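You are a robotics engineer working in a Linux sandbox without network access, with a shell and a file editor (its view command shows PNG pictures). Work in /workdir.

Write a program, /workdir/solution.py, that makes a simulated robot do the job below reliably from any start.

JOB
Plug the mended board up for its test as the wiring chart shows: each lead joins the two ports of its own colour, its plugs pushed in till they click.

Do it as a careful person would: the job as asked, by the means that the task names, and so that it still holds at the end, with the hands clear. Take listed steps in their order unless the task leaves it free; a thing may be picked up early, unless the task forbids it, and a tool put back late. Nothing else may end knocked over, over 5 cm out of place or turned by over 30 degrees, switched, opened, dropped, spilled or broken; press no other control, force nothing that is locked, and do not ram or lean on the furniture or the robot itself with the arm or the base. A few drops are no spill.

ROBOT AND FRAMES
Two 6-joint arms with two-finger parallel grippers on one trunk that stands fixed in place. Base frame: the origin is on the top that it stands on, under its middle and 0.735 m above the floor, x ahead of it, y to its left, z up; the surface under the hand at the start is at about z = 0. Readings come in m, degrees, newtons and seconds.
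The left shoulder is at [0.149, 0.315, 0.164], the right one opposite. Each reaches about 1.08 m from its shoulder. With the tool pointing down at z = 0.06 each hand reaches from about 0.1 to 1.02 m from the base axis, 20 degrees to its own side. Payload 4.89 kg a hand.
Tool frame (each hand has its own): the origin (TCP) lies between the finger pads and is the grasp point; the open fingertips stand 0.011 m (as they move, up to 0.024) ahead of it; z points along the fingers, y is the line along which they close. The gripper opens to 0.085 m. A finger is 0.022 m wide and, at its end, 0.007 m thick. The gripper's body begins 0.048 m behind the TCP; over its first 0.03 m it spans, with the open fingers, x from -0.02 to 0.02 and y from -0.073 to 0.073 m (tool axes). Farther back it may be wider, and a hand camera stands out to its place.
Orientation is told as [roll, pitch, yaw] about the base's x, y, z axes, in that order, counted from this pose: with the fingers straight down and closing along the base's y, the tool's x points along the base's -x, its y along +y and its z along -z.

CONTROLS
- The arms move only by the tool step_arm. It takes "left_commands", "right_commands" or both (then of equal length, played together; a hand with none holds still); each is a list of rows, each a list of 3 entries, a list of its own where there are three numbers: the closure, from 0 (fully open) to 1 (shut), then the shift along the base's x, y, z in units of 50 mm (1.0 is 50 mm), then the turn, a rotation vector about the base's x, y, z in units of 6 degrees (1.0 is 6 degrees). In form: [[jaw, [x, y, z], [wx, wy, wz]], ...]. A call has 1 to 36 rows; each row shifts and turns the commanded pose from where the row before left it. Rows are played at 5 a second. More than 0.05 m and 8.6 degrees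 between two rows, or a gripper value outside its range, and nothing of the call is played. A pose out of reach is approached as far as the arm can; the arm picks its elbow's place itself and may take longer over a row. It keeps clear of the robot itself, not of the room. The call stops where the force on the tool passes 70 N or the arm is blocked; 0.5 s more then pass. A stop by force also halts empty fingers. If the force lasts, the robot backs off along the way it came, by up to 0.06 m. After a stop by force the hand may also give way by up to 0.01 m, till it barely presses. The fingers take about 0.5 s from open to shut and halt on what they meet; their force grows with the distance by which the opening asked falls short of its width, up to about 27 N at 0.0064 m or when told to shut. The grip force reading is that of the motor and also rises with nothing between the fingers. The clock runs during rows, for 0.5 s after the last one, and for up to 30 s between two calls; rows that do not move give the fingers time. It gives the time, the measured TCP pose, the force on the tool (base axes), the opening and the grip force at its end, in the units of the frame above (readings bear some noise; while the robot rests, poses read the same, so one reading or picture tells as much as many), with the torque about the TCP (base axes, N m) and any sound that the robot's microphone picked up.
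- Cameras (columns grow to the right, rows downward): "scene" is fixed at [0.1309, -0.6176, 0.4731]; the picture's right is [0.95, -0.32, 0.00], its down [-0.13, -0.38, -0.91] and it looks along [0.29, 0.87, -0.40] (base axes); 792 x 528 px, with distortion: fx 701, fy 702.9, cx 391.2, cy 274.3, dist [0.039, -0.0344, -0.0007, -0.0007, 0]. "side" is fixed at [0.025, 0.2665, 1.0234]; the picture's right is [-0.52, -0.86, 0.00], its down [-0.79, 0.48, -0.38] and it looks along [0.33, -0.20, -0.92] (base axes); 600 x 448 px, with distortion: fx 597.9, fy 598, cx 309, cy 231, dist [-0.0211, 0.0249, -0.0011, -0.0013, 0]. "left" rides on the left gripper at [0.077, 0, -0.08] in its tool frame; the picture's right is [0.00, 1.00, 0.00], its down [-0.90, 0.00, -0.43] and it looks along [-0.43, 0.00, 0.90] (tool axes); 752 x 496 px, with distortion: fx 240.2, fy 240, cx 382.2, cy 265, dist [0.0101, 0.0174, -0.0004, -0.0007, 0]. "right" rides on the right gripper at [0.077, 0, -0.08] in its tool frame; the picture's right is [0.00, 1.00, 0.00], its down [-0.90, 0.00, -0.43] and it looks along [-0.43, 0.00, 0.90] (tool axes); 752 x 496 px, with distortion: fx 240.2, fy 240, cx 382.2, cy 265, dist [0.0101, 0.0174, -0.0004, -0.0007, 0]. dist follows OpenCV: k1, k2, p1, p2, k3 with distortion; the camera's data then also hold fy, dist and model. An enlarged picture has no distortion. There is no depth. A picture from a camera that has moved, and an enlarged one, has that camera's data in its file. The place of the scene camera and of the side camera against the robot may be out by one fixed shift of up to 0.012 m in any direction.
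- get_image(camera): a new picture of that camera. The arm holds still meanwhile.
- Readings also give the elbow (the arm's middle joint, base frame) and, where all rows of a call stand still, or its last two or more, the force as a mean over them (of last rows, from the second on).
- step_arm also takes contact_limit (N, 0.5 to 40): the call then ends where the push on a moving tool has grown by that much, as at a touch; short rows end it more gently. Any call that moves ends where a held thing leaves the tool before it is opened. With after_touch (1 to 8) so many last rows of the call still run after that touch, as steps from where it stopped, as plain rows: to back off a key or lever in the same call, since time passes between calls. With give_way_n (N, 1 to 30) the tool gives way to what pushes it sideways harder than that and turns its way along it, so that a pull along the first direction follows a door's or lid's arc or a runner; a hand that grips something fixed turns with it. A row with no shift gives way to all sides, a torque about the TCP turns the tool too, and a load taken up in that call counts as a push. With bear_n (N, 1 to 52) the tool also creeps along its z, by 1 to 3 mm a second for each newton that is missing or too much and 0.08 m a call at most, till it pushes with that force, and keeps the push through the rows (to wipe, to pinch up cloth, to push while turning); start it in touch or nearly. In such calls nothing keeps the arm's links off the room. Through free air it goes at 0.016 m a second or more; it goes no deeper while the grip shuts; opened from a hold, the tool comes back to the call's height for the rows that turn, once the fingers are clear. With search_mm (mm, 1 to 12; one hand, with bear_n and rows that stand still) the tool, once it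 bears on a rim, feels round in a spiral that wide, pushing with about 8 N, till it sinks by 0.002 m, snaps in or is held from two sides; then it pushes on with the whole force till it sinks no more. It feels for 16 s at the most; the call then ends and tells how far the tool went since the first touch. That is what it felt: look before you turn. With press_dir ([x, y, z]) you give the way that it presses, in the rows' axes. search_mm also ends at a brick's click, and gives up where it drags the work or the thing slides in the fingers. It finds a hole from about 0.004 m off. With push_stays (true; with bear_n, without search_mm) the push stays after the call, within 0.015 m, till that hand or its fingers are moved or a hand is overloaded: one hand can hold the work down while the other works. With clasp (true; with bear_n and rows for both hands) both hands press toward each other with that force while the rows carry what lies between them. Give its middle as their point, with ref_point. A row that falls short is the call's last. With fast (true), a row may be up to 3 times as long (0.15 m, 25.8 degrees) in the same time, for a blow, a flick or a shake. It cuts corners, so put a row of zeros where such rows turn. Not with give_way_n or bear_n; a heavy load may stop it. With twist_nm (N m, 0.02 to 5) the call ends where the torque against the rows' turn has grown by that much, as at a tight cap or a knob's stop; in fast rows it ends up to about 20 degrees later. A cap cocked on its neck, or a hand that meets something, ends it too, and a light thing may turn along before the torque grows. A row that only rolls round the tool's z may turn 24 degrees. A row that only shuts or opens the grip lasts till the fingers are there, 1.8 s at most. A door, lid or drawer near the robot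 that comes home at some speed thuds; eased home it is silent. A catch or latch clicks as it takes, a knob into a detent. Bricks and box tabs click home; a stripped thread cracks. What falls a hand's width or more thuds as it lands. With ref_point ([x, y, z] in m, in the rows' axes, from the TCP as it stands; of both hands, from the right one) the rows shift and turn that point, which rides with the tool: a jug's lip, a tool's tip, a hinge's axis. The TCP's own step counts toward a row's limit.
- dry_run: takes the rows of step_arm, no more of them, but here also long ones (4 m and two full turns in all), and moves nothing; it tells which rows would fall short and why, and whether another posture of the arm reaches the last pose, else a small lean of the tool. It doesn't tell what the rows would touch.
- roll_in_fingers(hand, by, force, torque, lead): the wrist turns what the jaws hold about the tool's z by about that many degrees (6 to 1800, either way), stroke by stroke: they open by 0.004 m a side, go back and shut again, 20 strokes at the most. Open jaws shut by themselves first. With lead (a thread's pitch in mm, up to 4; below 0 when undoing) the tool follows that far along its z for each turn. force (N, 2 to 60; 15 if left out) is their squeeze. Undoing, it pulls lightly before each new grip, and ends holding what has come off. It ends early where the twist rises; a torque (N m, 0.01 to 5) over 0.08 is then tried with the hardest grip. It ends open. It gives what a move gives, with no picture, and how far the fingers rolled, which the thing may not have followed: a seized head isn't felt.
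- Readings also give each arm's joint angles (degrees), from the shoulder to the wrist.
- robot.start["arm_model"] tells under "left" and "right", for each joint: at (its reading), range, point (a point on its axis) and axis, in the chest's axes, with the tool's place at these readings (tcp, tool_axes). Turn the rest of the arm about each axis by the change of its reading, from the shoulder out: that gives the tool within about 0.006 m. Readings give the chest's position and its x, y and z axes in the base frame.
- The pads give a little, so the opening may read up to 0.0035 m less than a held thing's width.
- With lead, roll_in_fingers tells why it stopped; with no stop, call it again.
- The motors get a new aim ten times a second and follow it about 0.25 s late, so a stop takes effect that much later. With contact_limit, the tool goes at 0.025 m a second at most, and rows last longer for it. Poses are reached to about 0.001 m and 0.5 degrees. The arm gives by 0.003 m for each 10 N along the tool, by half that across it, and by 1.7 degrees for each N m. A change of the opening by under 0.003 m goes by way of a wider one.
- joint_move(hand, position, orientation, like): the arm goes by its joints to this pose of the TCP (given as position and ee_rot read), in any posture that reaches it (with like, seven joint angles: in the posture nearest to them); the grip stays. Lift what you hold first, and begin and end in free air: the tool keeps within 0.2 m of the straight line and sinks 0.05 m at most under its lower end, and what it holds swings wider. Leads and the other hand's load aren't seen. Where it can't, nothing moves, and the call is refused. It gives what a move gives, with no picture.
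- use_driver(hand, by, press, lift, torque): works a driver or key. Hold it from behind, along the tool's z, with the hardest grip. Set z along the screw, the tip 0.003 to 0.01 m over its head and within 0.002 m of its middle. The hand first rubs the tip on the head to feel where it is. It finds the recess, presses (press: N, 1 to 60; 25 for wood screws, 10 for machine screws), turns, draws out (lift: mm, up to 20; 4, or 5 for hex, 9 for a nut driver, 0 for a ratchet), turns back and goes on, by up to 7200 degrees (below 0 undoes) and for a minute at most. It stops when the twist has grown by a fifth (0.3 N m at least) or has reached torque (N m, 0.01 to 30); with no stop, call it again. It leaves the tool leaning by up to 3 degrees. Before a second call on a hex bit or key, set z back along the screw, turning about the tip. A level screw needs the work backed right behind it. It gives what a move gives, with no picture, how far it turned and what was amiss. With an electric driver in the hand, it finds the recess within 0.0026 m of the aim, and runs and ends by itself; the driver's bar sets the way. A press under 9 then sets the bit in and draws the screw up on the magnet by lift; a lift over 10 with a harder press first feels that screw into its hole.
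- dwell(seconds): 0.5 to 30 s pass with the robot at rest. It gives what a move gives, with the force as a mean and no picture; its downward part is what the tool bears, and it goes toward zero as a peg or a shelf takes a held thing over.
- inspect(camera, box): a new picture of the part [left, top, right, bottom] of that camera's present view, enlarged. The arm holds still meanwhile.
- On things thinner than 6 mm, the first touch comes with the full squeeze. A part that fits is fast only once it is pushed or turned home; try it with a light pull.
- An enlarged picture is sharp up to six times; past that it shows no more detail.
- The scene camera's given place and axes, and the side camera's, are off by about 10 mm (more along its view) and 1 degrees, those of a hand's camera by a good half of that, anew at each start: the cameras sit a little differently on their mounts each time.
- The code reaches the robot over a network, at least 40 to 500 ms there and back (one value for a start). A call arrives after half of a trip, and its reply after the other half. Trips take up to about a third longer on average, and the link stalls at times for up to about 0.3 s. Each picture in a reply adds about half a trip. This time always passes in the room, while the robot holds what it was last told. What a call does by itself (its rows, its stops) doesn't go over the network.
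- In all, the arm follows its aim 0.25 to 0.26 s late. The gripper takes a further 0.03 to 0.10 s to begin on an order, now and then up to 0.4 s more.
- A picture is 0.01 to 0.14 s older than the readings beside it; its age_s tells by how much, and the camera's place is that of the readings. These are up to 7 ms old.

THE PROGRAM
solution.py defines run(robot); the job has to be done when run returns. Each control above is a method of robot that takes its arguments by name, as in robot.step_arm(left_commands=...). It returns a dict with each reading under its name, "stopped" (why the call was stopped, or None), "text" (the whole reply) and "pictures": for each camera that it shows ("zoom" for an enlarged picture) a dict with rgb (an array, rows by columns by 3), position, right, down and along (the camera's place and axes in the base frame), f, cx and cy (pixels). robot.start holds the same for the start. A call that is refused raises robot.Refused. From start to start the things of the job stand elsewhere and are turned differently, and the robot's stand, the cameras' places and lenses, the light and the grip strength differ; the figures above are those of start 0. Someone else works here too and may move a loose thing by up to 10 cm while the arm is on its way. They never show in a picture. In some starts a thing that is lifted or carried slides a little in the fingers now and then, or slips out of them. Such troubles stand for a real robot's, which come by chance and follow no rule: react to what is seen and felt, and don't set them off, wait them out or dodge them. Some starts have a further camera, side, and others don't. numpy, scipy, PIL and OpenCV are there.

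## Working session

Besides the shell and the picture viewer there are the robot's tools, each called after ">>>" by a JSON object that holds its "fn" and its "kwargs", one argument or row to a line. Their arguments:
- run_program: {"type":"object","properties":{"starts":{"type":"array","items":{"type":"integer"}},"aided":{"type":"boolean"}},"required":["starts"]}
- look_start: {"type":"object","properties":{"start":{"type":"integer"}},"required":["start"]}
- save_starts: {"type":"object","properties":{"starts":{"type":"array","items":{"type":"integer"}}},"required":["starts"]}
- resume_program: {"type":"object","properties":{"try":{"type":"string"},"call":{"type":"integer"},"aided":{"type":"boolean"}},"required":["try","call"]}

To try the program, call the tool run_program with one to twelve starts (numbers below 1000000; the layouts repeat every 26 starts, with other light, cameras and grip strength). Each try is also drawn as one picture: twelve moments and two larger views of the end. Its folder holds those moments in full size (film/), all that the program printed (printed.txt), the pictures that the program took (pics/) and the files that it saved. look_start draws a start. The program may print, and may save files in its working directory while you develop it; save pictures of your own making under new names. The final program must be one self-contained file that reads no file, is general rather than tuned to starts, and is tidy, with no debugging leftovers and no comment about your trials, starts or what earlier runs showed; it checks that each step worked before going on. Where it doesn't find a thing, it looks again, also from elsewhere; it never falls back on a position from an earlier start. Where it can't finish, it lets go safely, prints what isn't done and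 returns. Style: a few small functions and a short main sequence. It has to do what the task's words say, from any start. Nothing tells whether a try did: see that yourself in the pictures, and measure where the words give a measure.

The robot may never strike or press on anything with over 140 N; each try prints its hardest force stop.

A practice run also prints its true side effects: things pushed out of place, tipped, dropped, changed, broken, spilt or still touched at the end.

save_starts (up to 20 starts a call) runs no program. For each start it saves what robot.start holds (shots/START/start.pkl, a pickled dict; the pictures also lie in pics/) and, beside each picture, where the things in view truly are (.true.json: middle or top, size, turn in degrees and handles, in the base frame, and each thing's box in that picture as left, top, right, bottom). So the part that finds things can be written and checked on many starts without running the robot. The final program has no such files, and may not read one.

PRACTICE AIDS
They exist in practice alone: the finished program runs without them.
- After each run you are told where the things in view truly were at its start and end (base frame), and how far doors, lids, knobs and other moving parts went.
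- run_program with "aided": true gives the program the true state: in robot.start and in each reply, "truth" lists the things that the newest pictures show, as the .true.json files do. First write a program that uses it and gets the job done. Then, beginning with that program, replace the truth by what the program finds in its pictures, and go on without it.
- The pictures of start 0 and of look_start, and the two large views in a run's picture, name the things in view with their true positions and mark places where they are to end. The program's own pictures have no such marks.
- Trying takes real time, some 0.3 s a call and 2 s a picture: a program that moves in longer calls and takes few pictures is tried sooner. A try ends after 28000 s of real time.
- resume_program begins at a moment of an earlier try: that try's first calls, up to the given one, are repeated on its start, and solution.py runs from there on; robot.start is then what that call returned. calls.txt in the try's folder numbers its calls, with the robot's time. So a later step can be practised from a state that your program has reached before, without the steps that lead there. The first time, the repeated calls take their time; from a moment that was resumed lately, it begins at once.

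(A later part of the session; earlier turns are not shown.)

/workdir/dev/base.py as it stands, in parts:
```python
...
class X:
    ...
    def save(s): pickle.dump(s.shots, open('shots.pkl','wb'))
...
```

```bash
cd /workdir; python3 - <<'E'
from PIL import Image, ImageDraw
import glob
def strip(d, lo, hi):
    fs=sorted(glob.glob(f'runs/{d}/pics/*_zoom.png'))
    fs=[f for f in fs if lo<=int(f.split('/')[-1][:3])<=hi]
    out=[]
    for f in fs[:6]:
        i=Image.open(f).convert('RGB').resize((300,198)); ImageDraw.Draw(i).text((4,4),d[-4:]+' '+f.split('/')[-1][:3],fill=(255,255,255)); out.append(i)
    return out
rows=[strip('051_start9367',20,72),strip('051_start9367',95,160),strip('051_start9369',80,145),strip('051_start9360',115,165),strip('053_start9383',118,166),strip('053_start9379',145,200)]
m=Image.new('RGB',(1800,198*len(rows)))
for r,row in enumerate(rows):
    for c,i in enumerate(row): m.paste(i,(300*c,198*r))
m.save('dev/chk_regrips.png')
E
sed -n 84,112p runs/051_start9369/calls.txt
```

```text
84 136.7 s step_arm
85 139.1 s step_arm
86 139.2 s get_image
87 142.4 s step_arm
88 142.5 s inspect
89 142.8 s dry_run
90 142.9 s dry_run
91 144.3 s step_arm
92 147.6 s step_arm
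93 148.4 s step_arm
94 150.8 s step_arm
95 152.2 s step_arm
96 153.3 s step_arm
97 155.5 s step_arm
98 155.6 s get_image
99 158.3 s step_arm
100 158.4 s inspect
101 158.8 s dry_run
102 158.8 s dry_run
103 160.4 s step_arm
104 163.7 s step_arm
105 164.5 s step_arm
106 165.7 s step_arm
107 166.8 s step_arm
108 169.8 s step_arm
109 169.9 s get_image
110 173.4 s step_arm
111 173.5 s inspect
112 173.9 s dry_run
```

View /workdir/dev/chk_regrips.png

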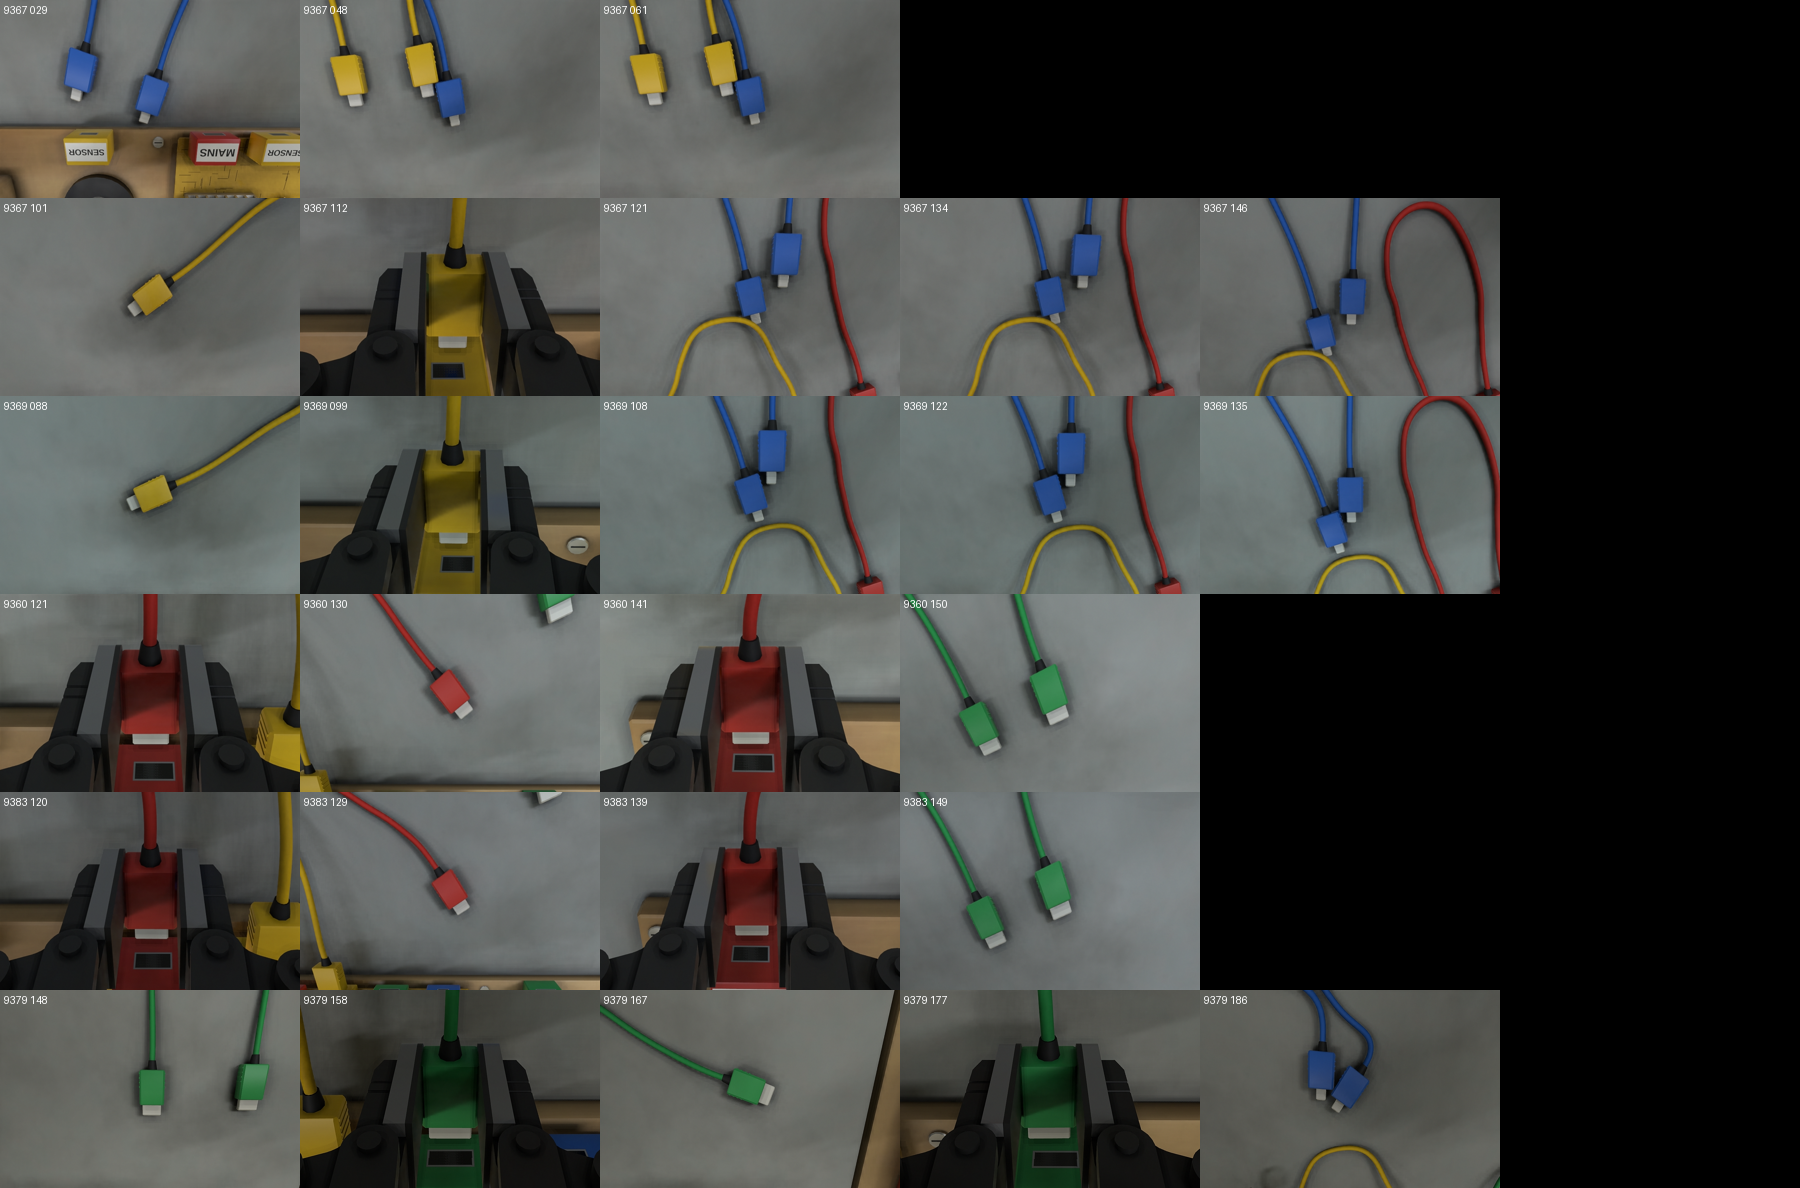

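```bash
cd /workdir; python3 - <<'E'
from PIL import Image, ImageDraw
import glob
def strip(d, lo, hi):
    fs=sorted(glob.glob(f'runs/{d}/pics/*_zoom.png'))
    calls=[int(l.split()[0]) for l in open(f'runs/{d}/calls.txt') if 'inspect' in l]
    assert len(fs)==len(calls),(len(fs),len(calls))
    out=[]
    for f,c in zip(fs,calls):
        if lo<=c<=hi:
            i=Image.open(f).convert('RGB').resize((360,238)); ImageDraw.Draw(i).text((4,4),d[-4:]+' call %d'%c,fill=(255,255,255)); out.append(i)
    return out[:5]
rows=[strip('051_start9360',120,180),strip('053_start9383',120,180),strip('053_start9379',150,215)]
m=Image.new('RGB',(1800,238*len(rows)))
for r,row in enumerate(rows):
    for c,i in enumerate(row): m.paste(i,(360*c,238*r))
m.save('dev/chk_regrips2.png')
E
sed -n 120,165p runs/053_start9383/calls.txt | tr '\n' ';'
```

```text
120 203.3 s get_image;121 206.7 s step_arm;122 206.8 s inspect;123 207.3 s dry_run;124 207.5 s dry_run;125 207.7 s dry_run;126 207.8 s dry_run;127 207.9 s dry_run;128 208.1 s dry_run;129 208.2 s dry_run;130 208.4 s dry_run;131 208.5 s dry_run;132 210.0 s step_arm;133 213.4 s step_arm;134 215.8 s step_arm;135 217.1 s step_arm;136 218.0 s step_arm;137 220.1 s step_arm;138 223.5 s step_arm;139 225.0 s step_arm;140 226.2 s step_arm;141 229.1 s step_arm;142 229.2 s get_image;143 232.4 s step_arm;144 232.6 s inspect;145 233.1 s dry_run;146 233.2 s dry_run;147 233.4 s dry_run;148 235.9 s step_arm;149 239.3 s step_arm;150 241.4 s step_arm;151 242.7 s step_arm;152 244.9 s step_arm;153 246.2 s step_arm;154 246.3 s inspect;155 247.7 s step_arm;156 248.8 s step_arm;157 252.1 s step_arm;158 252.9 s step_arm;159 254.4 s step_arm;160 255.7 s step_arm;161 257.9 s step_arm;162 258.1 s get_image;163 261.0 s step_arm;164 261.2 s inspect;165 261.7 s dry_run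;
```

View /workdir/dev/chk_regrips2.png

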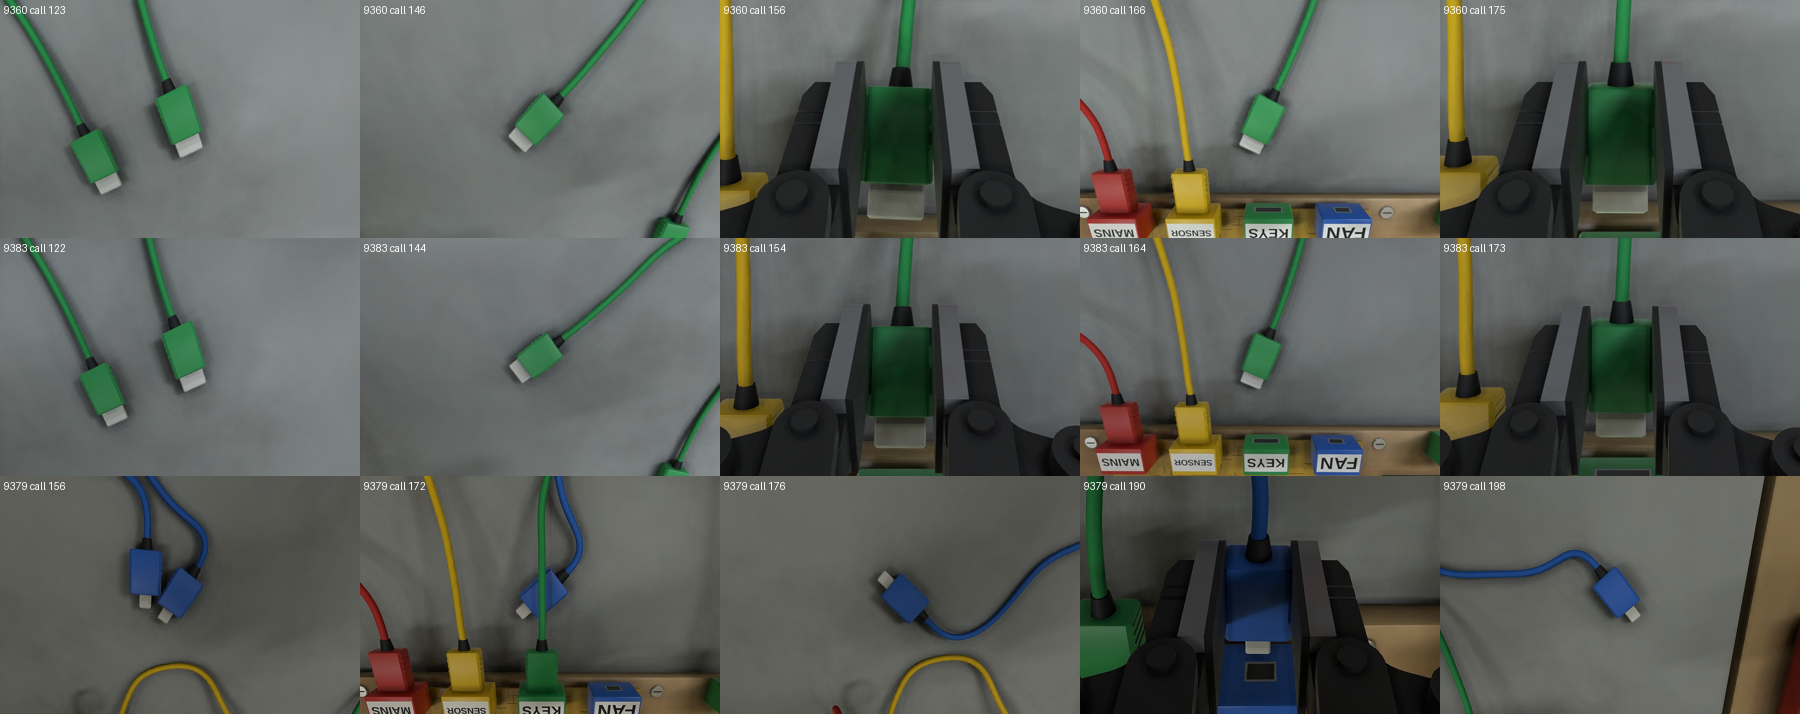

